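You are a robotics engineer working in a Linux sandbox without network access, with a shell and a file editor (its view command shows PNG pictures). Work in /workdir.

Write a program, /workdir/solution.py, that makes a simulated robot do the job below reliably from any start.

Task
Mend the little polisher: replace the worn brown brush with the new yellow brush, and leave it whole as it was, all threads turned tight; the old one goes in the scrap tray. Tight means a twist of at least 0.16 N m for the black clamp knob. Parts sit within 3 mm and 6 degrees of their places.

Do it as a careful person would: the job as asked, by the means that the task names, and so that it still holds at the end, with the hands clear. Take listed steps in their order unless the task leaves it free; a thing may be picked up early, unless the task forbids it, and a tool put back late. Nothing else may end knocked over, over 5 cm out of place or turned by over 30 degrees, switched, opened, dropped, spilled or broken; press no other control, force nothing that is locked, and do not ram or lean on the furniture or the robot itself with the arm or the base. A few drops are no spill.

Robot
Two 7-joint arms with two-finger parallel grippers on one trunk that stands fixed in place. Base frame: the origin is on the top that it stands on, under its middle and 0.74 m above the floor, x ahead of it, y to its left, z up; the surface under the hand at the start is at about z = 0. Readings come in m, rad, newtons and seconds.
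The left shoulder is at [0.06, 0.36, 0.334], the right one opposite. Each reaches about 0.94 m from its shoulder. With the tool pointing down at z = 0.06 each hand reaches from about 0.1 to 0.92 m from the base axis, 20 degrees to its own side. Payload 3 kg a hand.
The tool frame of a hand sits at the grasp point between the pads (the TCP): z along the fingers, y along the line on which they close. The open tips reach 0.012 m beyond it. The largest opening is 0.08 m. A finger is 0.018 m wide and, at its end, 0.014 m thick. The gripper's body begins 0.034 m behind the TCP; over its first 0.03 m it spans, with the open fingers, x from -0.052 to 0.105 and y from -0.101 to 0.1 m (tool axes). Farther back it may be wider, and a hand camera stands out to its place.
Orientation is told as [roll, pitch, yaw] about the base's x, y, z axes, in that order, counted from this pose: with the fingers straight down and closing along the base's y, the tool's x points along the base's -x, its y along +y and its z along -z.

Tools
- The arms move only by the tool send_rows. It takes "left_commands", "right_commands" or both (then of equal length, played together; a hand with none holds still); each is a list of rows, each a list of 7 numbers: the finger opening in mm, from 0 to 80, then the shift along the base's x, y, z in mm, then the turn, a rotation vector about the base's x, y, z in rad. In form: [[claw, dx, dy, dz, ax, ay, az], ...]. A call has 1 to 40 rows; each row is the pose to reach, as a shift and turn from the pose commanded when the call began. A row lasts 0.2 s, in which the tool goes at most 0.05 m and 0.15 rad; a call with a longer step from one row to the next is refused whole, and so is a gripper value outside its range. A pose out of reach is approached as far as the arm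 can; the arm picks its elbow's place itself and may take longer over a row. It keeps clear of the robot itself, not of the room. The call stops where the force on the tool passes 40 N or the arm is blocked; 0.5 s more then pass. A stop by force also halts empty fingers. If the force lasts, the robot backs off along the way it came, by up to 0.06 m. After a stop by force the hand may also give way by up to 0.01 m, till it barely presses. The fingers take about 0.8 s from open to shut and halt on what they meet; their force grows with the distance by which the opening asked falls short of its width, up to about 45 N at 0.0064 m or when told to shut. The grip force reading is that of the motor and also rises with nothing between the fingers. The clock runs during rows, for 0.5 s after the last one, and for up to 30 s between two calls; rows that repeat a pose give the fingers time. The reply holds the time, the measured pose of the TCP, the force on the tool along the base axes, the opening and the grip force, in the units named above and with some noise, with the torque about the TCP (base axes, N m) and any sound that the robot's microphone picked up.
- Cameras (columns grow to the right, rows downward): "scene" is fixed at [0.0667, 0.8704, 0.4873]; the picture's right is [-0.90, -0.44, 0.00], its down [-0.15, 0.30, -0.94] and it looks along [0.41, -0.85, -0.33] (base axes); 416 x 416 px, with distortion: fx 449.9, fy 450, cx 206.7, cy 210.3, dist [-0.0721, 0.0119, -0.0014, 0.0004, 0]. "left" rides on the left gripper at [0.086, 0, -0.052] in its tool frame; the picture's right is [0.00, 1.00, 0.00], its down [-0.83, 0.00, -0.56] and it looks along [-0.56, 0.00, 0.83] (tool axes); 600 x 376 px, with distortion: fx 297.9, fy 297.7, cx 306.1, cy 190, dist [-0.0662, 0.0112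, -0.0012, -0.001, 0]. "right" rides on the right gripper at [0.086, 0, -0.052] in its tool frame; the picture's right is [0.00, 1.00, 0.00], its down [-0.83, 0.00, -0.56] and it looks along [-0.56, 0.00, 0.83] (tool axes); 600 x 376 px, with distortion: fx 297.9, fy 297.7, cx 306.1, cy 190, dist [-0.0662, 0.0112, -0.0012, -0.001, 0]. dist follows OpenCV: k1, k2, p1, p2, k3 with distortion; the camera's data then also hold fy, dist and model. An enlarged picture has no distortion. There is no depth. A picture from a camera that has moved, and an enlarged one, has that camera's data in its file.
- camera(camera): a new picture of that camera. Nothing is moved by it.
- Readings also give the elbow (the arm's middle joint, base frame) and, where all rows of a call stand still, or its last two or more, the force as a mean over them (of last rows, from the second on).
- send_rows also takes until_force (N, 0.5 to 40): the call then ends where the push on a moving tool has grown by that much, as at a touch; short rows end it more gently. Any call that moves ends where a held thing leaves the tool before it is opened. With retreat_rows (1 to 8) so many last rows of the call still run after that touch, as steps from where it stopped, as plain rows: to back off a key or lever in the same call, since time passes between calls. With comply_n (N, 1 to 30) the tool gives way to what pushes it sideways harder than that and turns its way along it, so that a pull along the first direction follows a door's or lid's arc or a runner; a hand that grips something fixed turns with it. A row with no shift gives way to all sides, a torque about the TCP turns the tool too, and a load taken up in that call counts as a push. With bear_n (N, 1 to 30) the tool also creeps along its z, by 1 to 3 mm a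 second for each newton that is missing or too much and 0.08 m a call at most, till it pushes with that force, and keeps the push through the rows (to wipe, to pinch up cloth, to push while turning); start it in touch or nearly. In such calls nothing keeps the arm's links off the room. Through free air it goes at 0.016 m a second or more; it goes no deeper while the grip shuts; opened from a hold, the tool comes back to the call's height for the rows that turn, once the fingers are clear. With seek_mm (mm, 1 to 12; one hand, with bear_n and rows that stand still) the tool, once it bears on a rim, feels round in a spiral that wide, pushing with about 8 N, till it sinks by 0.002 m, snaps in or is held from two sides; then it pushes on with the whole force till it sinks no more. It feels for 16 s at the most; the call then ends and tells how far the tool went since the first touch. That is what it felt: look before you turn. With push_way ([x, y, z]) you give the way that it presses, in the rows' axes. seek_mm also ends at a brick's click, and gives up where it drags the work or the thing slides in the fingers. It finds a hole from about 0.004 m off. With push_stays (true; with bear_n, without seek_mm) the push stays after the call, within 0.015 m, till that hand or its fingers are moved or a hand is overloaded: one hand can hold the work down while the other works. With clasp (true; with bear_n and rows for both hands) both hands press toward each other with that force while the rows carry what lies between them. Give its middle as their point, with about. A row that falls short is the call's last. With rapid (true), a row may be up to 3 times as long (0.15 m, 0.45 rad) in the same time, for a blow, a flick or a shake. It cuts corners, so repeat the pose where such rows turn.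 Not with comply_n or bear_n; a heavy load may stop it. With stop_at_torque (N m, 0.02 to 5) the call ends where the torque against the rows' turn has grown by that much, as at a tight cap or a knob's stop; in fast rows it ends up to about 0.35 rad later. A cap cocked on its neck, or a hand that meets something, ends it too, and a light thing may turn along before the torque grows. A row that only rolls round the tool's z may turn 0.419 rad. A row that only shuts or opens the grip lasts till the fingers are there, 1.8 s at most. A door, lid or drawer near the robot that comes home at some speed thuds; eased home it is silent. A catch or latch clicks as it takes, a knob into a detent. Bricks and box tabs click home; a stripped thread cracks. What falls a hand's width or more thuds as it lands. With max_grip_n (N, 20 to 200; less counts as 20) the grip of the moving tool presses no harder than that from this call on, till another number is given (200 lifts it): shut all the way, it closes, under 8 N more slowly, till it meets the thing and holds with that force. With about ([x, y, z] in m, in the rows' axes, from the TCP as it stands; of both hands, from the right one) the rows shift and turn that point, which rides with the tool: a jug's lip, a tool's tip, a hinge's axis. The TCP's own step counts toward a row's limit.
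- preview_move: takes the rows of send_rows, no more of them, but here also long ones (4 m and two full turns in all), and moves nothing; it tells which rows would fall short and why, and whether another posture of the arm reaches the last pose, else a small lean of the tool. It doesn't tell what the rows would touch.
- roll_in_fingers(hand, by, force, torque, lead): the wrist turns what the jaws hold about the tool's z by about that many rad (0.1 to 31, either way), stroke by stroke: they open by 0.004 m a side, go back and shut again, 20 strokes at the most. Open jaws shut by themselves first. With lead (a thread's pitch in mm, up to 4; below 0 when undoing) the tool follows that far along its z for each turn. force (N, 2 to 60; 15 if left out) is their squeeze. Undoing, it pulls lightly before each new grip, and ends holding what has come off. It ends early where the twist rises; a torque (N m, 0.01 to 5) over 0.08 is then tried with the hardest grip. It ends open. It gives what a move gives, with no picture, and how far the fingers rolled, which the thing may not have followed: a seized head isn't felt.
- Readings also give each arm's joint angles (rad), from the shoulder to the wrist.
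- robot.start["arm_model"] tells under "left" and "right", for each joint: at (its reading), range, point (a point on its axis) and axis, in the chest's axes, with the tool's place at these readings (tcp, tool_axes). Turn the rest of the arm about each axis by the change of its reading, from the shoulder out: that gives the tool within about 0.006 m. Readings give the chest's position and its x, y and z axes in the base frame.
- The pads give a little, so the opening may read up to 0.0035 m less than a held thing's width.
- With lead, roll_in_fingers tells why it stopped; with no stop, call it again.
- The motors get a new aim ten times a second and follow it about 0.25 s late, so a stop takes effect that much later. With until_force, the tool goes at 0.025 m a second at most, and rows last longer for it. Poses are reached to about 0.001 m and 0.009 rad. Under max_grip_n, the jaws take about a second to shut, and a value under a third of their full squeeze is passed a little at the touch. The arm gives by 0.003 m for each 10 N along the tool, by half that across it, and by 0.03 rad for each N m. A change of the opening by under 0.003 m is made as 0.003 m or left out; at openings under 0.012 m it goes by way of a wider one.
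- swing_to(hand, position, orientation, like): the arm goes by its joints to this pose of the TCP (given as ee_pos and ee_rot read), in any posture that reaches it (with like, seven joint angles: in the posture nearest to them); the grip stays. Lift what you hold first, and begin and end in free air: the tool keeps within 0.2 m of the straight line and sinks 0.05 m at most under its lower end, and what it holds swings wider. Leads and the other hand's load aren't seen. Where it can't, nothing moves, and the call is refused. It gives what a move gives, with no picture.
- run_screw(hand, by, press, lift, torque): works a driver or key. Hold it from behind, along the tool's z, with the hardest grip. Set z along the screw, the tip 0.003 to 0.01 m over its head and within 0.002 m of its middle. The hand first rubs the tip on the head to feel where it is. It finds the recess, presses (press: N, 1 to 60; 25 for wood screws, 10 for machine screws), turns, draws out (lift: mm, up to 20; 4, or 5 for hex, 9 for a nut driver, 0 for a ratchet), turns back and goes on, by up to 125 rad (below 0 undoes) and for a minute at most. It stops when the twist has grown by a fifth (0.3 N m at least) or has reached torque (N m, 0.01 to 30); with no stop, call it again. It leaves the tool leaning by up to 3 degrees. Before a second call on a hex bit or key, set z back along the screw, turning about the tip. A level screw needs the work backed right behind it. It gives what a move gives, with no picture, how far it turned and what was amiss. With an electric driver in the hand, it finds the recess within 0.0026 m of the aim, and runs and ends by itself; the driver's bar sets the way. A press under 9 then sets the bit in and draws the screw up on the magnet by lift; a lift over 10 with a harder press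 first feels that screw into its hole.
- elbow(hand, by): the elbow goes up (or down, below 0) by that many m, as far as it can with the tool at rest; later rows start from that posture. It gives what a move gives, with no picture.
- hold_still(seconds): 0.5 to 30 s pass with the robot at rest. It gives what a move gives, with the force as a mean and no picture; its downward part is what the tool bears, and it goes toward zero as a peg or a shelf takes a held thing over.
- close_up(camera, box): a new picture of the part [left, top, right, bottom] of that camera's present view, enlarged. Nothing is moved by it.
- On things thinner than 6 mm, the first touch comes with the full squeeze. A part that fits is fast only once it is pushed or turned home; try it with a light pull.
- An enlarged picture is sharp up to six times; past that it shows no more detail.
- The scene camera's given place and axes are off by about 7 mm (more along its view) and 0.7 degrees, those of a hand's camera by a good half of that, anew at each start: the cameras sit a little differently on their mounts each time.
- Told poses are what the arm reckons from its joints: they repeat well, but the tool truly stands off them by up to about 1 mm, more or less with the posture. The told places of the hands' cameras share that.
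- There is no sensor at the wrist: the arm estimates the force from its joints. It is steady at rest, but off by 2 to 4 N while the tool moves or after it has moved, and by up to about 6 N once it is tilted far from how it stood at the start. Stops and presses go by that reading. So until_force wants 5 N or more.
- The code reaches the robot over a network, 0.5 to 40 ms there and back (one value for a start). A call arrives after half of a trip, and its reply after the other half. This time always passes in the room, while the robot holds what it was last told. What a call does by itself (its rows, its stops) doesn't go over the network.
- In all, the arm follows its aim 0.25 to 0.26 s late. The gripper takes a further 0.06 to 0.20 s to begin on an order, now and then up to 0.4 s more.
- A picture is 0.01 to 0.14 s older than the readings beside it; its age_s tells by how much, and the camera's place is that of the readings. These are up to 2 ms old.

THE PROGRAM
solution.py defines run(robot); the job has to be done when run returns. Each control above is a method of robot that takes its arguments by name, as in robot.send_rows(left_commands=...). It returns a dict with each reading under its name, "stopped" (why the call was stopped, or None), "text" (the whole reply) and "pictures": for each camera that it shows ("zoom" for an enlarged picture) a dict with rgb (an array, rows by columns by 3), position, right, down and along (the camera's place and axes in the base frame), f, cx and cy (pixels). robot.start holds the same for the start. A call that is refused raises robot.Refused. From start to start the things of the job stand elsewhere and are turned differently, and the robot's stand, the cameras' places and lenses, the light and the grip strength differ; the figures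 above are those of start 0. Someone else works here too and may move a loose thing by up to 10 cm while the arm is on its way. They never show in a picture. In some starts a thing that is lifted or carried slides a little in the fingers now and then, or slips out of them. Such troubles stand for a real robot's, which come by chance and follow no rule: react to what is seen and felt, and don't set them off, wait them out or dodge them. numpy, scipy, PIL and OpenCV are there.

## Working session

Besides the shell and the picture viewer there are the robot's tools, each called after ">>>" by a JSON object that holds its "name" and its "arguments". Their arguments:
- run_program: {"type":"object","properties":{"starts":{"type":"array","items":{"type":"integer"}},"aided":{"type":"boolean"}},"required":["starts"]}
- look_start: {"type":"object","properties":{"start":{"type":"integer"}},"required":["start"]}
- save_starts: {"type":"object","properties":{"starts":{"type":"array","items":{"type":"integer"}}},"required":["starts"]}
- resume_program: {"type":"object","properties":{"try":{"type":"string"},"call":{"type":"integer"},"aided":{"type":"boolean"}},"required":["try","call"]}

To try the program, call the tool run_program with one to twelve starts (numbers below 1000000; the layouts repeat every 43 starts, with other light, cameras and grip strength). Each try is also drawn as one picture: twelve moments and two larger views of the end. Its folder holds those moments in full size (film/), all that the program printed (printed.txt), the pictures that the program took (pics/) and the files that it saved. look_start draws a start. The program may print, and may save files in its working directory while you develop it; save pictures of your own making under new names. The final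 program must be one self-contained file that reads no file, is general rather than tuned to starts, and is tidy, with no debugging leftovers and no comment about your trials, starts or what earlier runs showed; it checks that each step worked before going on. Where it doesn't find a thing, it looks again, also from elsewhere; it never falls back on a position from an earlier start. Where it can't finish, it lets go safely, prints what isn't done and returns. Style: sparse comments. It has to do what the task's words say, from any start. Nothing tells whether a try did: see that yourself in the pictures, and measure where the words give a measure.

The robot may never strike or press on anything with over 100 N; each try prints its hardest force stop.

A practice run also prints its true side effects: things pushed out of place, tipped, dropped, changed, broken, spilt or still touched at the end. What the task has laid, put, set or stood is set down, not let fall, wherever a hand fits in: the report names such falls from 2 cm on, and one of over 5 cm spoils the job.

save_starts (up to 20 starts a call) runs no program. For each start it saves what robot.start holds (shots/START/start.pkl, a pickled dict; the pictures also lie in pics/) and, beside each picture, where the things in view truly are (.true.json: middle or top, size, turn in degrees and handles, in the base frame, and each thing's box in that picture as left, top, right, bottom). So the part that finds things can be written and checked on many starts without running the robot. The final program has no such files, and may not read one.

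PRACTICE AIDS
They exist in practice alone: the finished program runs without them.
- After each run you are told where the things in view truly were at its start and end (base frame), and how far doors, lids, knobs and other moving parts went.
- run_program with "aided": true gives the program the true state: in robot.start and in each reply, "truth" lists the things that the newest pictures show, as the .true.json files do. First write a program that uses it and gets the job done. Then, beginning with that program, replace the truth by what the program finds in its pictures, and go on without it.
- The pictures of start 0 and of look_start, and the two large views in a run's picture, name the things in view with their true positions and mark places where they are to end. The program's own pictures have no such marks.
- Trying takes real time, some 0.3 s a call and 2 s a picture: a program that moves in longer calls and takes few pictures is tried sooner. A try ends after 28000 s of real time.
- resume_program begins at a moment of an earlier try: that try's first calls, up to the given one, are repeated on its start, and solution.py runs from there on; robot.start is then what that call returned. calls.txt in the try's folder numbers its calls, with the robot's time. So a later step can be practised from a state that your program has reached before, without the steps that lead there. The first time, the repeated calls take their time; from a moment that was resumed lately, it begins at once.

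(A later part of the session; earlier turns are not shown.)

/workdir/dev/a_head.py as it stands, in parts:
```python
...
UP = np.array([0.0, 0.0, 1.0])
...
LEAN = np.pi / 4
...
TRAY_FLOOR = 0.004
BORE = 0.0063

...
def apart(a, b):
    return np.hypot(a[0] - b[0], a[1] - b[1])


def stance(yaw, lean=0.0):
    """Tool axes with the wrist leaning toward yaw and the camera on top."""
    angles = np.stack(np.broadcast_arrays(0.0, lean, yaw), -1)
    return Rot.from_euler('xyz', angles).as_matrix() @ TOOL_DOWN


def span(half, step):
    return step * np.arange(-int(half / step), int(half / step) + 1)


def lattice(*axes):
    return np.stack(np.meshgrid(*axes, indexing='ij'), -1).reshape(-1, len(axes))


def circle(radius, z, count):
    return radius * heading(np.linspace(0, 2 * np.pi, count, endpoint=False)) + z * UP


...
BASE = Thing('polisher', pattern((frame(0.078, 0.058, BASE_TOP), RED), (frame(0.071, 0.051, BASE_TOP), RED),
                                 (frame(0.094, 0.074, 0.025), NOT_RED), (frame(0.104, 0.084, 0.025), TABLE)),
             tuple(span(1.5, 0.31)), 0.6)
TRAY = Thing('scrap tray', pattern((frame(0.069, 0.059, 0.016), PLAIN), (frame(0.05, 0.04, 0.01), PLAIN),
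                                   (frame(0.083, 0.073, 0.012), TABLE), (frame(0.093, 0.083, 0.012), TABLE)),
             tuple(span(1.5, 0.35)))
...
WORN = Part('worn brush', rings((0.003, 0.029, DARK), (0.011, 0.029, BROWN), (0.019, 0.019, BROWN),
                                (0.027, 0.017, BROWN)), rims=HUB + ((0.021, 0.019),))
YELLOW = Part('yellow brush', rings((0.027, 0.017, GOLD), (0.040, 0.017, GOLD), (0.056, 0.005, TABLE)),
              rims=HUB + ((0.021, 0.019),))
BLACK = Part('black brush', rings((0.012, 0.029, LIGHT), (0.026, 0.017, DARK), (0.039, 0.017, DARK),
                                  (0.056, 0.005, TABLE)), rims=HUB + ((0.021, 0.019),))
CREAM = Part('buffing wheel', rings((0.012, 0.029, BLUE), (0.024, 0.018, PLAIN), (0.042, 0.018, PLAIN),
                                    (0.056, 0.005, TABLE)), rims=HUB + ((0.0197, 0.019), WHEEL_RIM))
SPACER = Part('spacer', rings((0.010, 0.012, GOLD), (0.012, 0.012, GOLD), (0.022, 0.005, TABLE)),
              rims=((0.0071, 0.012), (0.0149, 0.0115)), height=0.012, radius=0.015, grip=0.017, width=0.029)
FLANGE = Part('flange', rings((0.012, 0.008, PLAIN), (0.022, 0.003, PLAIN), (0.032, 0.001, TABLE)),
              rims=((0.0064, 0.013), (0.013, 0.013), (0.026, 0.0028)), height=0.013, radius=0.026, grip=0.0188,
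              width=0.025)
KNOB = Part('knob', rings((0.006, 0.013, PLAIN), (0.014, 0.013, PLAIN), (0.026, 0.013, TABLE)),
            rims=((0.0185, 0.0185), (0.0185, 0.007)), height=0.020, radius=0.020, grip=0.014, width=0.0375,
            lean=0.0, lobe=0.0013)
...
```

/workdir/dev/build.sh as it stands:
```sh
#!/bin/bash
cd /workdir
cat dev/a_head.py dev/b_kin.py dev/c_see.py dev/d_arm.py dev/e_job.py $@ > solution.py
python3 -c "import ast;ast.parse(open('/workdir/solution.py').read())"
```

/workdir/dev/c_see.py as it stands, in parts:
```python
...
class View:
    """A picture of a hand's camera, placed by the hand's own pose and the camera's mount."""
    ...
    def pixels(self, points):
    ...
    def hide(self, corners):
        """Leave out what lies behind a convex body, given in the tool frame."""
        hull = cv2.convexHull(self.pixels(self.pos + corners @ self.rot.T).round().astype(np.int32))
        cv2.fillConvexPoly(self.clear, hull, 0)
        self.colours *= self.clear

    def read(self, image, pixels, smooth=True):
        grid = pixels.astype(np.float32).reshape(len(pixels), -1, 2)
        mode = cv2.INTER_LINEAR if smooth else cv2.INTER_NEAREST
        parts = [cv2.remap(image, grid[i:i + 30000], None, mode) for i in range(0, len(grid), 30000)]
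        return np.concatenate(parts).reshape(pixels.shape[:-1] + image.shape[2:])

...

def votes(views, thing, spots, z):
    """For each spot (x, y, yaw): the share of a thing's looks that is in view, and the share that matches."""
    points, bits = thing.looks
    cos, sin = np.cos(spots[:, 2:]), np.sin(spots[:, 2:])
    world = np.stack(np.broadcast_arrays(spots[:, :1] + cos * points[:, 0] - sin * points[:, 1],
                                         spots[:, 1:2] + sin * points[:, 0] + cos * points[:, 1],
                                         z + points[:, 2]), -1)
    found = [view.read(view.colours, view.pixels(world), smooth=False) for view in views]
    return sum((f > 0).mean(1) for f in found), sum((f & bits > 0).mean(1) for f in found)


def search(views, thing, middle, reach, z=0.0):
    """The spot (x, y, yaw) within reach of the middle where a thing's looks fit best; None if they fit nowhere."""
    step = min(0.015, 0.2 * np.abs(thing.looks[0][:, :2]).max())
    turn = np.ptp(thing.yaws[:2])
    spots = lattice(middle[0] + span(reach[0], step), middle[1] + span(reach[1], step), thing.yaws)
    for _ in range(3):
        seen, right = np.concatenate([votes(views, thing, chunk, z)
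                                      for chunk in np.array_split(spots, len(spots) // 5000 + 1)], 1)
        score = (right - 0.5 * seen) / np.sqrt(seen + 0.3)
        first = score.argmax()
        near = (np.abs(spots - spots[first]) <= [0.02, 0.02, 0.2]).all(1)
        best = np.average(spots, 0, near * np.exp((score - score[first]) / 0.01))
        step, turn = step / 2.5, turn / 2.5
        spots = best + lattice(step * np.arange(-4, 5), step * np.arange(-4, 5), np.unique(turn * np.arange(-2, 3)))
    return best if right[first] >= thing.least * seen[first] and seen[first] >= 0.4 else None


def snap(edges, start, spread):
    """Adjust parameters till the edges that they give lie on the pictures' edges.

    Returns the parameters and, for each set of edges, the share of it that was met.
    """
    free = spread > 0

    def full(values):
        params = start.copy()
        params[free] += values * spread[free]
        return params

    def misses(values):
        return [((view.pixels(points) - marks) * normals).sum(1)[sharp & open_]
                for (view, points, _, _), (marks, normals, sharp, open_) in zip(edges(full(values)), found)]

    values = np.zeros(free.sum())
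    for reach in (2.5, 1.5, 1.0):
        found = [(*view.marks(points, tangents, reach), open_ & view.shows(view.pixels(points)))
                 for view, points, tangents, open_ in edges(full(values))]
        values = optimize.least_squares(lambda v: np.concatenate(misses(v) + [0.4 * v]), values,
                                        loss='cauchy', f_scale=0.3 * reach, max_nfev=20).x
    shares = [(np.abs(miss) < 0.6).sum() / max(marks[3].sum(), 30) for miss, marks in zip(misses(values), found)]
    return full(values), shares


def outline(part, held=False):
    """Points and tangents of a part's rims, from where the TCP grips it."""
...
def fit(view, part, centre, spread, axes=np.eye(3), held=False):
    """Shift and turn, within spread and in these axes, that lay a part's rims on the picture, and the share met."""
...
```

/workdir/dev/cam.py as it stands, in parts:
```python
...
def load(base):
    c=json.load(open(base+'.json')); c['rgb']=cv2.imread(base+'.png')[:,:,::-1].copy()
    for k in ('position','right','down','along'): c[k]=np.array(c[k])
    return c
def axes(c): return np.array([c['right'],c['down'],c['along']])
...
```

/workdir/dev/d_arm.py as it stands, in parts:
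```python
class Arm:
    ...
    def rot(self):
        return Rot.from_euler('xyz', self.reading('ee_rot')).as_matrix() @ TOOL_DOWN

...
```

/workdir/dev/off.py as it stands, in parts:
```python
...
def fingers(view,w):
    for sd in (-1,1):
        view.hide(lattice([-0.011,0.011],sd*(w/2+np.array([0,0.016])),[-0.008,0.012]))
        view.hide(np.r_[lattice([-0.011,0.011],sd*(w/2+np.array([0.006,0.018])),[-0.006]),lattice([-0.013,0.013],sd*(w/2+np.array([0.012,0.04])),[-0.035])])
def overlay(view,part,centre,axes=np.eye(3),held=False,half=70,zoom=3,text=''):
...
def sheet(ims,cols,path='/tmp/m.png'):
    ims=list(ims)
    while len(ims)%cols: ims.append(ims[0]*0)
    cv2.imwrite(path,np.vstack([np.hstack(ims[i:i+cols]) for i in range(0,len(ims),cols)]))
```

```bash
cd /workdir && sed -n '172,186p' runs/016_start20/calls.txt | cut -c1-260; python3 - <<'EOF'
import pickle
for r in ('016_start20','016_start3'):
    V=pickle.load(open(f'runs/{r}/views.pkl','rb'))
    print(r,[(v['no'],v['held'][:5],round(v['width']*1000,1)) for v in V if v['held']])
EOF
grep -h in_fingers runs/016_start{3,20}/log.txt | sed 's/  */ /g' | cut -c1-120
```

```text
172 522.0 s send_rows
173 524.0 s send_rows
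174 525.7 s send_rows
175 527.0 s send_rows
176 527.1 s camera
177 530.5 s send_rows
178 530.6 s camera
179 532.1 s send_rows
180 532.2 s camera
181 533.5 s send_rows
182 535.4 s send_rows
183 536.4 s send_rows
184 538.0 s send_rows
185 544.3 s send_rows
186 546.0 s send_rows
016_start20 [(28, 'worn ', 31.4), (29, 'worn ', 31.0), (33, 'yello', 31.4), (34, 'yello', 31.4), (35, 'yello', 31.4), (38, 'space', 27.4), (39, 'space', 27.4), (40, 'space', 27.4), (44, 'space', 28.7), (45, 'space', 28.7), (46, 'space', 28.7), (49, 'black', 30.7), (50, 'black', 30.7), (51, 'black', 30.7), (54, 'buffi', 30.7), (55, 'buffi', 30.7), (56, 'buffi', 30.7), (59, 'flang', 25.1), (60, 'flang', 25.1), (61, 'flang', 25.1), (64, 'knob', 37.3), (65, 'knob', 37.3), (69, 'knob', 37.3), (70, 'knob', 37.3)]
016_start3 [(34, 'worn ', 30.0), (35, 'worn ', 30.0), (39, 'yello', 29.8), (40, 'yello', 29.8), (41, 'yello', 29.8), (44, 'space', 28.8), (45, 'space', 28.8), (46, 'space', 28.6), (50, 'space', 29.2), (51, 'space', 29.2), (52, 'space', 29.2), (56, 'space', 27.2), (57, 'space', 27.4), (58, 'space', 27.4), (61, 'black', 31.2), (62, 'black', 31.2), (63, 'black', 31.2), (66, 'buffi', 31.0), (67, 'buffi', 31.0), (68, 'buffi', 31.0), (71, 'flang', 24.8), (72, 'flang', 24.8), (73, 'flang', 24.8)]
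 279.4 #55 [roll_in_fingers left pos=[ 0.1417,-0.1658, 0.185 ] F=[-0.1, 0.2,-2.1] w=0.0374 stop=it has come off its thre
 584.1 #201 in_fingers(right) -> [-0.001 ,-0.0001, 0.0003,-0.0019,-0.0128, 0. ] cpu 0.3
 634.8 #224 in_fingers(left) -> [ 0.0007, 0.0005,-0.0032, 0.0086,-0.0193, 0. ] cpu 0.3
 673.3 #250 in_fingers(left) -> [ 0.0007, 0.0006,-0.0038,-0.0115,-0.0406, 0. ] cpu 0.2
 717.2 #275 in_fingers(left) -> [-0.0018,-0.0001, 0.0008, 0.014 ,-0.0424, 0. ] cpu 0.2
 767.3 #300 in_fingers(right) -> [ 0. ,-0.0001, 0.0006,-0.001 ,-0.0134, 0. ] cpu 0.3
 806.1 #321 in_fingers(right) -> [ 0.0005,-0.0002, 0.0003, 0.0058,-0.0069, 0. ] cpu 0.4
 852.5 #345 in_fingers(left) -> [ 0.0002, 0. ,-0.0004,-0.0045,-0.0067, 0. ] cpu 0.3
 289.1 #59 [roll_in_fingers left pos=[ 0.1451,-0.1568, 0.1844] F=[ 0.7, 0.6,-0.6] w=0.0373 stop=it has come off its thre
 499.2 #161 in_fingers(left) -> [-0.0001, 0. , 0.0008,-0.0031,-0.0167, 0. ] cpu 0.3
 532.1 #180 in_fingers(left) -> [ 0.0007,-0.0003,-0.004 , 0.0275,-0.0179, 0. ] cpu 0.2
 569.2 #205 in_fingers(left) -> [ 0.0011,-0.0003,-0.0024, 0.0375, 0.0191, 0. ] cpu 0.2
 606.5 #226 in_fingers(left) -> [-0.0001, 0. , 0.0008,-0.0011,-0.0163, 0. ] cpu 0.3
 644.0 #248 in_fingers(left) -> [-0.0005, 0. , 0.0007,-0.003 ,-0.0138, 0. ] cpu 0.4
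 676.7 #268 in_fingers(left) -> [-0.0002,-0. , 0.0006,-0.0001,-0.0044, 0. ] cpu 0.3
 907.0 #318 [roll_in_fingers left pos=[ 0.145 ,-0.157 , 0.1698] F=[ 1.4,-1. , 1.2] w=0.0568 stop=the twist at the wrist 
 922.0 #319 [roll_in_fingers left pos=[ 0.1449,-0.1571, 0.1698] F=[ 0.6,-0.5, 0.1] w=0.0574 stop=the twist at the wrist 
```

```bash
cd /workdir && cat >> dev/off.py <<'EOF'
PARTS={p.name:p for p in (WORN,YELLOW,BLACK,CREAM,SPACER,FLANGE,KNOB)}
def views(run):
    out={}
    for w in pickle.load(open(f'/workdir/runs/{run}/views.pkl','rb')):
        out[w['no']]=w
    return out
def mk(w,mask=True):
    v=View(w['picture'],w['pos'],w['rot'],w['mount'])
    if mask: fingers(v,w['width'])
    return v
EOF
python3 - <<'EOF'
exec(open('dev/off.py').read())
ims=[]
for r,ns in (('016_start20',(38,40,44,46)),('016_start3',(44,46,52,58))):
    V=views(r)
    for n in ns:
        v=mk(V[n]); axes=v.rot@stance(0,LEAN).T
        p,s=fit(v,SPACER,v.pos,(0.006,0.001,0.007,0.03,0.3,0),axes,held=True)
        ims.append(overlay(v,SPACER,v.pos+axes@p[:3],axes@Rot.from_rotvec(p[3:]).as_matrix(),True,half=55,text=f'{r[4:]} {n} {s:.2f}\n{p[:3]*1000}\n{np.degrees(p[3:5])}'))
sheet(ims,4)
EOF
```

```text
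(no output)
```

View /tmp/m.png

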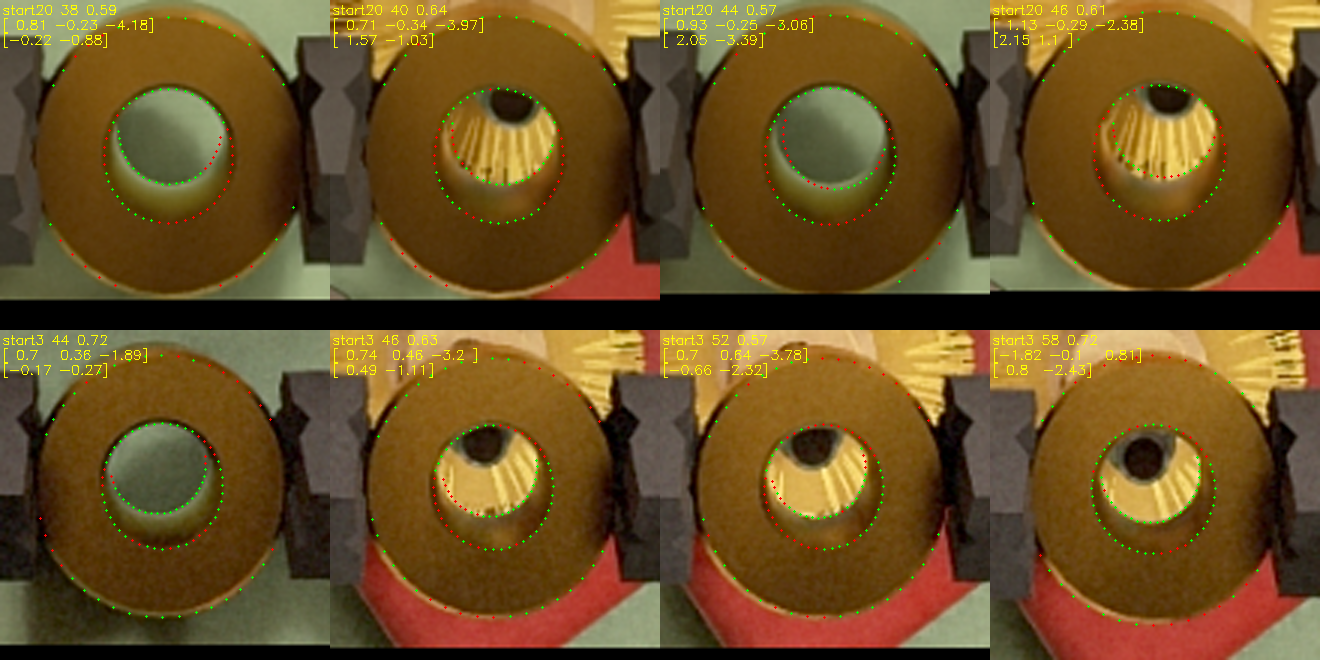

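```bash
cd /workdir && grep -h " roll(" runs/016_start{3,20}/log.txt | sed 's/  */ /g' | cut -c1-100; grep -h "measure_part.*knob" runs/016_start20/log.txt | sed 's/  */ /g'| cut -c1-150; python3 - <<'EOF'
exec(open('dev/off.py').read())
ims=[]
for r,n in (('016_start6',15),('016_start0',10),('016_start0',6),('016_start3',20),('016_start3',21),('016_start37',15)):
    ims.append(views(r)[n]['picture']['rgb'][...,::-1])
sheet(ims,2)
EOF
ls runs/016_start37/film
```

```text
 157.1 #53 roll(left,-20) -> (,14.3470) cpu 0.2
 220.1 #54 roll(left,-20) -> (,12.3920) cpu 0.2
 279.4 #55 roll(left,-20) -> (it has come off its thread and is still held,12.5660) cpu 0.1
 164.3 #57 roll(left,-20) -> (,14.3290) cpu 0.2
 227.7 #58 roll(left,-20) -> (,12.3920) cpu 0.1
 289.1 #59 roll(left,-20) -> (it has come off its thread and is still held,12.7410) cpu 0.1
 814.5 #316 roll(left,20) -> (,19.7220) cpu 0.1
 879.1 #317 roll(left,20) -> (,15.7080) cpu 0.1
 907.0 #318 roll(left,20) -> (the twist at the wrist rose to the torque asked for,2.8100) cpu 0.0
 922.0 #319 roll(left,20) -> (the twist at the wrist rose to the torque asked for,0.3840) cpu 0.0
 694.6 #279 measure_part(view63,knob,0.0070) -> True spot=[ 0.3247,-0.0757, 0. ] err_mm=[-1.3 -0.7] cpu 0.1
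 731.3 #304 measure_part(view68,knob,0.0070) -> True spot=[ 0.3253,-0.0753, 0. ] err_mm=[-0.7 -0.3] cpu 0.1
00_0s.png
01_7s.png
02_20s.png
03_28s.png
04_43s.png
05_49s.png
06_65s.png
07_73s.png
08_158s.png
09_225s.png
10_368s.png
11_374s.png
```

View /tmp/m.png

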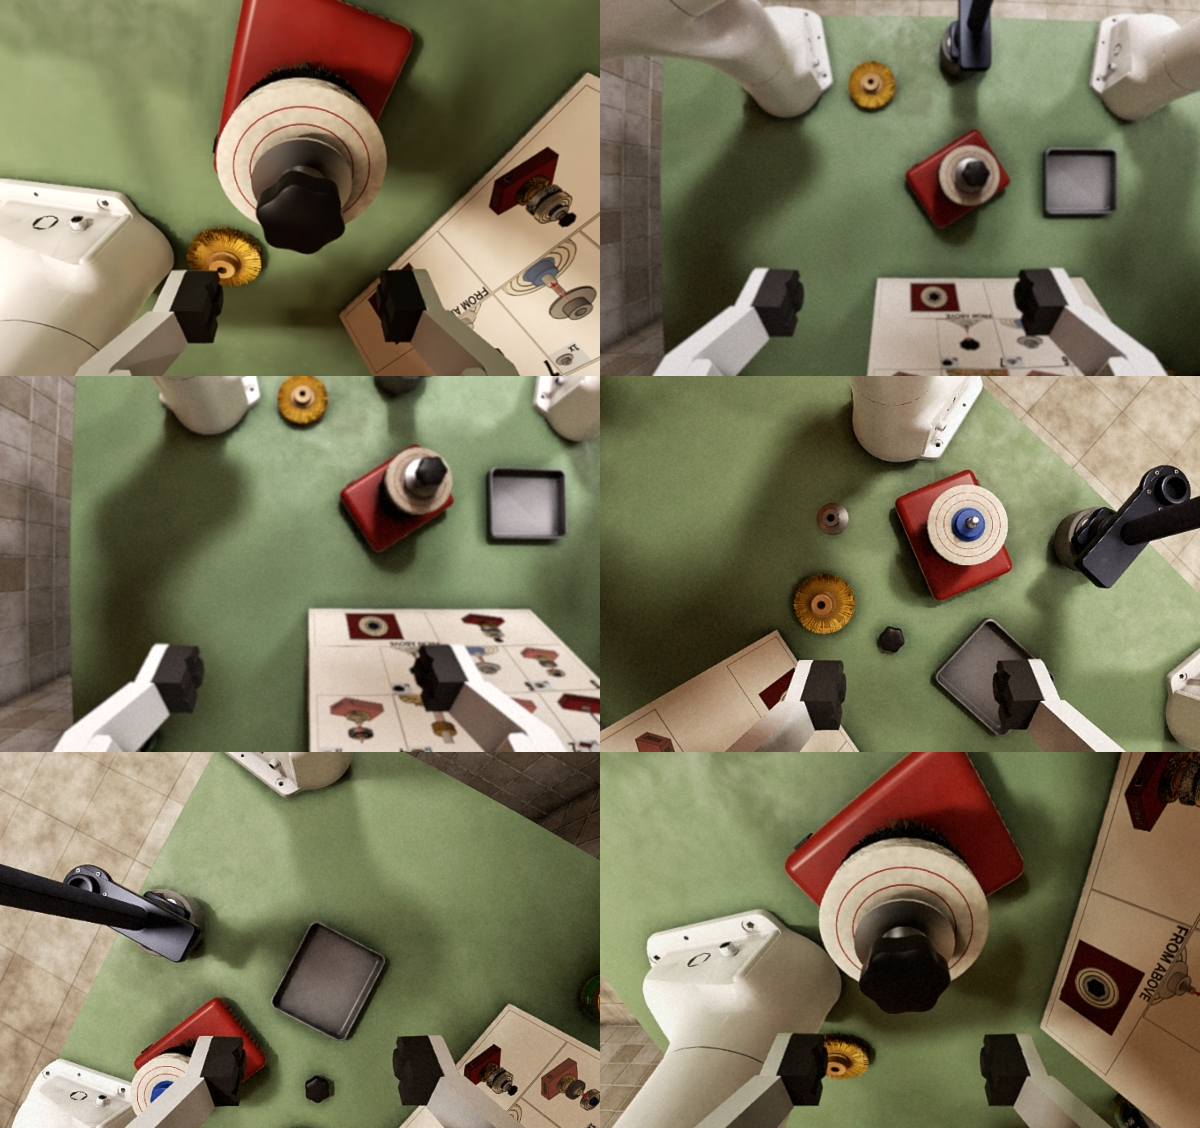

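```bash
cd /workdir && cat > dev/x1.py <<'EOF'


def run(robot):
    s = robot.start
    print(s['left_joint angles'], s['left_ee_pos'], s['left_ee_rot'])
    r = robot.roll_in_fingers(hand='left', by=-1.6, force=25, lead=-1.25)
    print(r['time_s'], r['text'][:500].replace('\n', ' | '), r['left_joint angles'], r['left_ee_rot'])
    def rows(w, a0, a1, lead=0.0):
        n = int(np.ceil(abs(a1 - a0) / 0.4))
        return [[w, 0, 0, lead * (a1 - a0) * (i + 1) / n / (2 * np.pi), 0, 0, (a1 - a0) * (i + 1) / n] for i in range(n)]
    def show(tag, r):
        print(tag, r['time_s'], r['stopped'], np.round(r['left_ee_pos'], 4), np.round(r['left_ee_rot'], 2), np.round(r['left_joint angles'], 2), r['left_wrist_force'], r['left_moment'], r['left_width'])
    p = robot.preview_move(left_commands=rows(48, 0, -2.0))
    print(p['text'][:400])
    p = robot.preview_move(left_commands=rows(48, 0, 2.0))
    print(p['text'][:400])
    show('open', robot.send_rows(left_commands=[[48, 0, 0, 0, 0, 0, 0]]))
    show('back', robot.send_rows(left_commands=rows(48, 0, -1.6)))
    for k in range(3):
        show('shut', robot.send_rows(left_commands=[[30, 0, 0, 0, 0, 0, 0]]))
        show('turn', robot.send_rows(left_commands=rows(30, 0, 3.2, 1.25)))
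        show('open', robot.send_rows(left_commands=[[48, 0, 0, 0, 0, 0, 0]]))
        show('back', robot.send_rows(left_commands=rows(48, 0, -3.2)))
    print([t for t in robot.camera(camera='left')['truth'] if 'knob' in t['name']])
EOF
dev/build.sh dev/x1.py
```

```text
(no output)
```

>>> {"name": "resume_program", "arguments": {"try": "016_start37", "call": 52, "aided": true}}

```text
start 37: the program ran to its end; ended at 117 s after 18 calls; force stops 0; side effects: none; picture: runs/017_start37/film.png
truly, at the start (base frame, m): little polisher middle [0.213, -0.215, 0.085], turned -146.0 degrees; black shine brush middle [0.213, -0.215, 0.102], turned -146.0 degrees; cream buffing wheel middle [0.213, -0.215, 0.131], turned -146.0 degrees; steel flange middle [0.213, -0.215, 0.152], turned -146.0 degrees; black clamp knob middle [0.213, -0.215, 0.169], turned -146.0 degrees; worn brown brush middle [0.213, -0.215, 0.061], turned -146.0 degrees; scrap tray top [0.16, 0.035, 0.004], turned -90.0 degrees; polisher leaflet middle [0.486, -0.246, 0.133], turned -89.0 degrees; shoelace box middle [0.6, -0.68, 0.05], turned -97.0 degrees
truly, at the end (base frame, m): little polisher middle [0.213, -0.215, 0.085], turned -146.0 degrees; new yellow brush middle [0.104, -0.509, 0.015], turned 71.0 degrees; black shine brush middle [0.213, -0.215, 0.102], turned -146.0 degrees; cream buffing wheel middle [0.213, -0.215, 0.131], turned -146.0 degrees; steel flange middle [0.213, -0.215, 0.152], turned -146.0 degrees; black clamp knob middle [0.213, -0.215, 0.17], turned -60.0 degrees; worn brown brush middle [0.213, -0.215, 0.061], turned -146.0 degrees; scrap tray top [0.16, 0.035, 0.004], turned -90.0 degrees; polisher leaflet middle [0.486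, -0.246, 0.133], turned -89.0 degrees; scrap tray middle [0.16, 0.035, 0.011], turned -90.0 degrees
, 0.079, 2.046, -0.04, 0.75, 1.316] [-0.001, -0.002, -0.023]
every row is in reach
left hand would fall short: row 4, 5 (row 4: the arm would meet the other arm; short by 0.0 m and 0.349 rad; another posture of the arm reaches the last pose)
open 98.8 None [ 0.2128 -0.2152  0.1729] [-0.   -0.   -0.02] [ 1.24  0.34  0.08  2.05 -0.04  0.75  1.32] [-1.3, -0.8, -1.8] [-0.04, -0.12, -0.07] 0.0483
back 100.1 None [ 0.213  -0.2151  0.1732] [ 0.   -0.   -1.63] [ 0.99  0.36  0.34  2.04 -0.17  0.76 -0.2 ] [0.3, -0.2, -1.2] [-0.06, -0.17, -0.03] 0.0483
shut 101.2 None [ 0.2131 -0.2151  0.1731] [ 0.   -0.   -1.63] [ 0.99  0.36  0.34  2.04 -0.17  0.76 -0.2 ] [0.3, 0.0, -1.3] [0.0, -0.14, -0.04] 0.0373
turn 102.4 None [ 0.2129 -0.2151  0.1733] [ 0.   -0.   -0.63] [ 1.12  0.35  0.2   2.04 -0.1   0.75  0.75] [-1.5, 1.3, -1.6] [-0.15, -0.22, -0.03] 0.0373
open 103.3 None [ 0.2129 -0.2151  0.1732] [ 0.   -0.   -0.63] [ 1.12  0.35  0.2   2.04 -0.1   0.75  0.75] [-1.0, 1.6, -1.9] [-0.16, -0.22, -0.01] 0.0483
back 105.2 None [ 0.2134 -0.2153  0.1732] [0.   0.   3.05] [ 0.75  0.41  0.59  2.04 -0.32  0.78 -1.71] [-1.0, -0.9, -1.8] [-0.05, -0.21, -0.03] 0.0483
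shut 106.3 None [ 0.2134 -0.2152  0.1732] [0.   0.   3.05] [ 0.75  0.41  0.59  2.04 -0.32  0.78 -1.71] [-0.9, -0.3, -1.3] [-0.02, -0.21, -0.06] 0.0375
turn 108.2 None [ 0.2127 -0.215   0.1738] [ 0.   -0.   -0.68] [ 1.11  0.35  0.21  2.04 -0.11  0.76  0.71] [-0.9, -2.5, -0.2] [0.2, -0.17, -0.08] 0.0375
open 109.1 None [ 0.2127 -0.215   0.1737] [ 0.    0.   -0.67] [ 1.11  0.35  0.21  2.04 -0.11  0.76  0.71] [-0.6, -2.0, -0.2] [0.16, -0.15, -0.1] 0.0483
back 111.0 None [ 0.2131 -0.2144  0.1739] [0.   0.   3.06] [ 0.74  0.41  0.6   2.04 -0.32  0.78 -1.7 ] [-0.1, -0.9, -0.5] [-0.08, -0.19, 0.02] 0.0483
shut 112.7 None [ 0.213  -0.2151  0.1739] [0.   0.   3.06] [ 0.74  0.41  0.6   2.04 -0.32  0.78 -1.7 ] [0.1, -0.7, -0.6] [-0.07, -0.16, -0.02] 0.0378
turn 114.6 None [ 0.2132 -0.2152  0.1746] [ 0.   0.  -0.7] [ 1.12  0.35  0.19  2.04 -0.1   0.76  0.68] [0.2, -1.1, 0.1] [0.08, 0.04, -0.04] 0.0375
open 115.5 None [ 0.2133 -0.2152  0.1745] [ 0.   0.  -0.7] [ 1.12  0.35  0.19  2.04 -0.1   0.76  0.68] [0.8, -0.8, -0.2] [0.04, 0.03, -0.06] 0.0475
back 117.4 None [ 0.2135 -0.215   0.1747] [0.   0.   3.07] [ 0.76  0.4   0.58  2.04 -0.31  0.78 -1.7 ] [0.1, 0.1, -1.9] [-0.04, 0.01, -0.01] 0.0475
[{'name': 'black clamp knob', 'centre': [0.213, -0.215, 0.17], 'size': [0.039, 0.039, 0.02], 'yaw': -60.0, 'tilt': 0, 'foot_top_z': [0.16, 0.18]}]
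```

```bash
cd /workdir && head -c 1300 runs/017_start37/printed.txt; echo; sed -n '44,53p' runs/016_start37/calls.txt
```

```text
[1.241, 0.344, 0.072, 2.046, -0.033, 0.75, -0.276] [0.2132, -0.2148, 0.1727] [0.0, -0.001, -1.608]
97.9 time_s: 97.9 | left_ee_pos: [0.2128, -0.2152, 0.1729] | left_ee_rot: [-0.001, -0.002, -0.023] | left_wrist_force: [-1.3, -0.8, -1.7] | left_mean force: [-1.76, -1.05, -1.53] | left_moment: [-0.05, -0.13, -0.08] | left_width: 0.0583 | left_grasp_force: 0.1 | left_joint angles: [1.236, 0.344, 0.079, 2.046, -0.04, 0.75, 1.316] | left_elbow: [0.1141, 0.1841, 0.6041] | right_ee_pos: [0.1245, -0.5913, 0.4196] | right_ee_rot: [0.003, 0.785, -1.295] | right_wrist_force: [-1.6, -0.7, -0.7] | right_mean force: [-1.47, -0.61, -0.78 [1.236, 0.344, 0.079, 2.046, -0.04, 0.75, 1.316] [-0.001, -0.002, -0.023]
every row is in reach
left hand would fall short: row 4, 5 (row 4: the arm would meet the other arm; short by 0.0 m and 0.349 rad; another posture of the arm reaches the last pose)
open 98.8 None [ 0.2128 -0.2152  0.1729] [-0.   -0.   -0.02] [ 1.24  0.34  0.08  2.05 -0.04  0.75  1.32] [-1.3, -0.8, -1.8] [-0.04, -0.12, -0.07] 0.0483
back 100.1 None [ 0.213  -0.2151  0.1732] [ 0.   -0.   -1.63] [ 0.99  0.36  0.34  2.04 -0.17  0.76 -0.2 ] [0.3, -0.2, -1.2] [-0.06, -0.17, -0.03] 0.0483
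shut 101.2 None [ 0.2131 -0.2151  0.1731] [ 0.   -0.   -1.63] [ 0.99  0.36  0.34  2.04 -0.17  0.76 -0.2 ] [0
44 68.9 s send_rows
45 73.3 s send_rows
46 74.0 s send_rows
47 74.8 s send_rows
48 77.5 s swing_to
49 79.2 s send_rows
50 79.3 s camera
51 80.0 s send_rows
52 82.5 s send_rows
53 158.3 s roll_in_fingers
```

```bash
cd /workdir && python3 - <<'EOF'
exec(open('dev/off.py').read())
from dataclasses import replace
S=[('016_start20',n) for n in (38,39,40,44,45,46)]+[('016_start3',n) for n in (44,45,46,50,51,52,56,57,58)]
VV={r:views(r) for r in ('016_start20','016_start3')}
for r,n in S:
    v=mk(VV[r][n]); axes=v.rot@stance(0,LEAN).T
    def edges(p):
        out=[]
        for rad,z in ((p[2],0.012),(p[3],0.0),(p[4],0.0115)):
            part=replace(SPACER,rims=((rad,z),))
            P,T=outline(part)
            op=np.ones(48,bool)
            if z==0:
                e=(v.eye-v.pos)@axes; ray=P+(e-P)*(0.012/(e[2]-P[:,2]))[:,None]; op=np.hypot(ray[:,0],ray[:,1])<0.0066
            out.append((v,v.pos+axes@np.r_[p[:2],0]+P@axes.T,T@axes.T,op))
        return out
    best=None
    for x in (-0.0015,-0.0005,0.0005,0.0015):
      for ro in (0.0142,0.0148):
        p,sh=snap(edges,np.array([x,0,0.007,0.007,ro]),np.array([0.002,0.001,0.001,0.001,0.001]))
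        if best is None or sum(sh)>sum(best[1]): best=p,sh
    print(r[4:],n,best[0]*1000,np.array(best[1]))
ims=[]
for r,n in (S[0],S[2],S[6],S[14]):
    v=mk(VV[r][n]); c=v.pixels(v.pos-0.005*UP).astype(int)
    ims.append(cv2.resize((255*(v.picture['rgb'][c[1]-55:c[1]+45,c[0]-55:c[0]+55,::-1]/255)**0.6).astype(np.uint8),(330,300),interpolation=cv2.INTER_CUBIC))
sheet(ims,4)
EOF
```

```text
start20 38 [-0.34 -0.08  6.66  6.5  14.2 ] [0.38 0.73 0.81]
start20 39 [-0.34 -0.09  7.04  6.55 14.23] [0.6  0.83 0.81]
start20 40 [-0.3  -0.07  6.89  6.5  14.24] [0.58 0.67 0.81]
start20 44 [ 0.3  -0.14  7.01  6.48 14.36] [0.58 0.73 0.84]
start20 45 [ 0.21 -0.17  7.09  6.62 14.36] [0.54 0.8  0.78]
start20 46 [ 0.31 -0.14  6.93  6.51 14.38] [0.5  0.7  0.81]
start3 44 [ 0.28  0.21  6.9   7.17 14.7 ] [0.77 0.7  0.73]
start3 45 [ 0.11  0.22  6.93  6.48 14.48] [0.62 0.77 0.55]
start3 46 [ 0.19  0.22  6.92  6.46 14.52] [0.65 0.8  0.57]
start3 50 [ 0.26  0.13  7.01  6.44 14.23] [0.54 0.73 0.74]
start3 51 [ 0.29  0.13  6.95  6.42 14.45] [0.69 0.73 0.63]
start3 52 [ 0.26  0.16  6.85  6.47 14.36] [0.58 0.77 0.66]
start3 56 [-1.06  0.09  7.08  6.51 14.28] [0.52 0.77 0.86]
start3 57 [-0.96  0.15  6.95  6.46 14.54] [0.67 0.77 0.63]
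start3 58 [-1.37  0.03  7.19  6.77 15.  ] [0.73 0.73 0.45]
```

View /tmp/m.png

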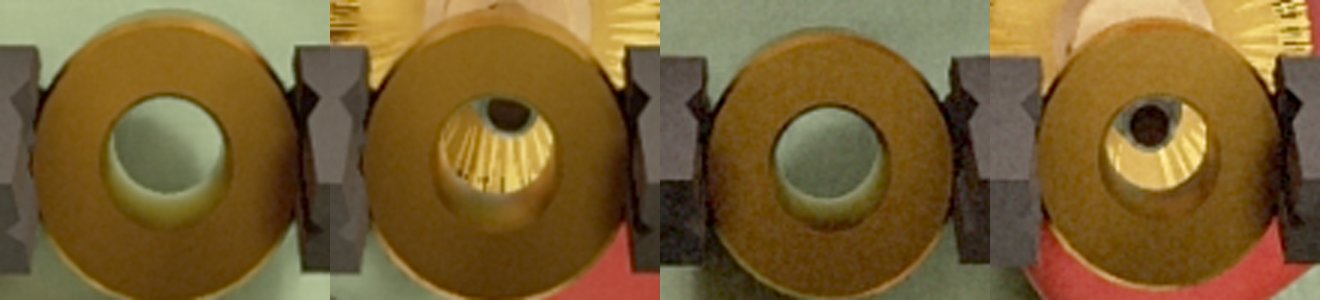

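```bash
cd /workdir && cat > dev/sub.py <<'EOF'
def sub(f,a,b):
    f='/workdir/dev/'+f if '/' not in f else f
    s=open(f).read(); assert s.count(a)==1,(f,a,s.count(a)); open(f,'w').write(s.replace(a,b))
def between(f,a,b,new):
    f='/workdir/dev/'+f
    s=open(f).read(); assert s.count(a)==1,(f,a,s.count(a)); i=s.index(a); j=s.index(b,i+1) if b else len(s); open(f,'w').write(s[:i]+new+s[j:])
EOF
python3 - <<'EOF'
exec(open('/workdir/dev/sub.py').read())
between('c_see.py','def votes(','def snap(','''def votes(views, thing, spots, z):
    """For each view and spot (x, y, yaw): the share of a thing's looks that is in view, and the share that matches."""
    points, bits = thing.looks
    cos, sin = np.cos(spots[:, 2:]), np.sin(spots[:, 2:])
    world = np.stack(np.broadcast_arrays(spots[:, :1] + cos * points[:, 0] - sin * points[:, 1],
                                         spots[:, 1:2] + sin * points[:, 0] + cos * points[:, 1],
                                         z + points[:, 2]), -1)
    found = np.array([view.read(view.colours, view.pixels(world), smooth=False) for view in views])
    return (found > 0).mean(2), (found & bits > 0).mean(2)


def search(views, thing, middle, reach, z=0.0):
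    """The spot (x, y, yaw) within reach of the middle where a thing's looks fit best; None if they fit nowhere."""
    step = min(0.015, 0.2 * np.abs(thing.looks[0][:, :2]).max())
    turn = np.ptp(thing.yaws[:2])
    spots = lattice(middle[0] + span(reach[0], step), middle[1] + span(reach[1], step), thing.yaws)
    for _ in range(3):
        seen, right = np.concatenate([votes(views, thing, chunk, z)
                                      for chunk in np.array_split(spots, len(spots) // 5000 + 1)], 2)
        score = np.linalg.norm(np.maximum(right - 0.5 * seen, 0) / np.sqrt(seen + 0.3), 4, axis=0)
        first = score.argmax()
        near = (np.abs(spots - spots[first]) <= [0.02, 0.02, 0.2]).all(1)
        best = np.average(spots, 0, near * np.exp((score - score[first]) / 0.01))
        step, turn = step / 2.5, turn / 2.5
        spots = best + lattice(step * np.arange(-4, 5), step * np.arange(-4, 5), np.unique(turn * np.arange(-2, 3)))
    search.last = seen[:, first], right[:, first], best
    return best if np.any((right[:, first] >= thing.least * seen[:, first]) & (seen[:, first] >= 0.5)) else None


''')
sub('a_head.py',"rims=((0.0071, 0.012), (0.0149, 0.0115))","rims=((0.007, 0.012), (0.0144, 0.012))")
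sub('a_head.py',"BORE = 0.0063","BORE = 0.0064")
EOF
cat > /tmp/t5.py <<'EOF'
exec(open('/workdir/dev/off.py').read())
N={'little polisher':BASE,'scrap tray':TRAY,'new yellow brush':YELLOW,'black shine brush':BLACK,'cream buffing wheel':CREAM,'brass spacer':SPACER,'steel flange':FLANGE,'black clamp knob':KNOB,'worn brown brush':WORN}
import collections
R=collections.defaultdict(list)
for r in sys.argv[1:]:
    for n,w in views(r).items():
        if n in (1,3): continue
        v=mk(w)
        if w['held']:
            h=PARTS[w['held']]; v.hide(np.r_[circle(h.radius+.003,0.02-h.grip,24),circle(h.radius+.003,-h.grip,24)]@stance(0,h.lean))
        for nm,th in N.items():
            t=w['truth'].get(nm)
            if t is None: continue
            c=np.array(t.get('centre',t.get('top')))
            if isinstance(th,Part) and (c[2]>0.03 or t['tilt']>5 or w['held']==th.name): continue
            z=TRAY_FLOOR if th is WORN else 0
            s=search([v],th,c,(0.13,0.13),z); se,ri,b=search.last
            R[th.name].append((apart(b,c),se[0],ri[0]/max(se[0],1e-6),r,n,s is not None))
for k,L in R.items():
    good=[l for l in L if l[0]<0.012 and l[1]>=0.5]; bad=[l for l in L if l[0]>=0.012 and l[5]]
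    print(k,len(L),'good',len(good),'accepted',sum(l[5] for l in good),'pct',np.percentile([l[2] for l in good],[2,10,50]),'err',np.percentile([l[0]*1000 for l in good],[50,95]),'false',len(bad))
    print('    ',[(round(l[0]*1000),round(l[1],2),round(l[2],2),l[3][4:],l[4]) for l in sorted(bad,key=lambda l:-l[2])[:4]])
EOF
python3 /tmp/t5.py 015_start9 016_start3 016_start20 016_start37 016_start0 016_start42 016_start6 2>&1 | sed 's/np.float64//g'
```

```text
polisher 285 good 138 accepted 138 pct [0.72 0.75 0.88] err [2.42 8.97] false 47
     [(29, (0.54), (0.88), 'start20', 43), (29, (0.52), (0.86), 'start20', 37), (15, (1.0), (0.84), 'start9', 4), (23, (0.51), (0.83), 'start0', 4)]
scrap tray 285 good 77 accepted 77 pct [0.88 0.98 1.  ] err [3.63 8.76] false 6
     [(15, (0.54), (0.93), 'start20', 41), (20, (0.66), (0.89), 'start3', 2), (137, (0.64), (0.86), 'start37', 11), (21, (0.52), (0.86), 'start37', 2)]
yellow brush 190 good 125 accepted 123 pct [0.81 0.86 1.  ] err [4.3  7.53] false 0
     []
knob 142 good 38 accepted 38 pct [0.95 1.   1.  ] err [1.24 5.89] false 34
     [(121, (0.58), (1.0), 'start20', 21), (120, (0.58), (1.0), 'start20', 23), (176, (0.62), (0.97), 'start3', 63), (177, (0.56), (0.96), 'start3', 68)]
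flange 122 good 47 accepted 47 pct [0.93 0.97 1.  ] err [1.39 3.7 ] false 6
     [(143, (0.92), (0.84), 'start3', 44), (138, (1.0), (0.83), 'start9', 20), (139, (1.0), (0.83), 'start9', 32), (135, (0.94), (0.82), 'start9', 28)]
buffing wheel 99 good 19 accepted 18 pct [0.79 0.85 1.  ] err [ 1.13 10.77] false 1
     [(13, (0.66), (1.0), 'start3', 35)]
black brush 83 good 21 accepted 21 pct [0.88 0.89 1.  ] err [1.3  5.18] false 1
     [(13, (0.64), (1.0), 'start9', 28)]
spacer 46 good 25 accepted 25 pct [0.9 1.  1. ] err [0.82 2.6 ] false 3
     [(93, (1.0), (0.81), 'start20', 27), (85, (1.0), (0.81), 'start20', 28), (102, (0.96), (0.8), 'start20', 32)]
worn brush 102 good 8 accepted 8 pct [1. 1. 1.] err [2.43 9.56] false 14
     [(19, (1.0), (1.0), 'start9', 32), (19, (1.0), (1.0), 'start9', 33), (17, (1.0), (1.0), 'start3', 42), (16, (1.0), (1.0), 'start3', 47)]
```

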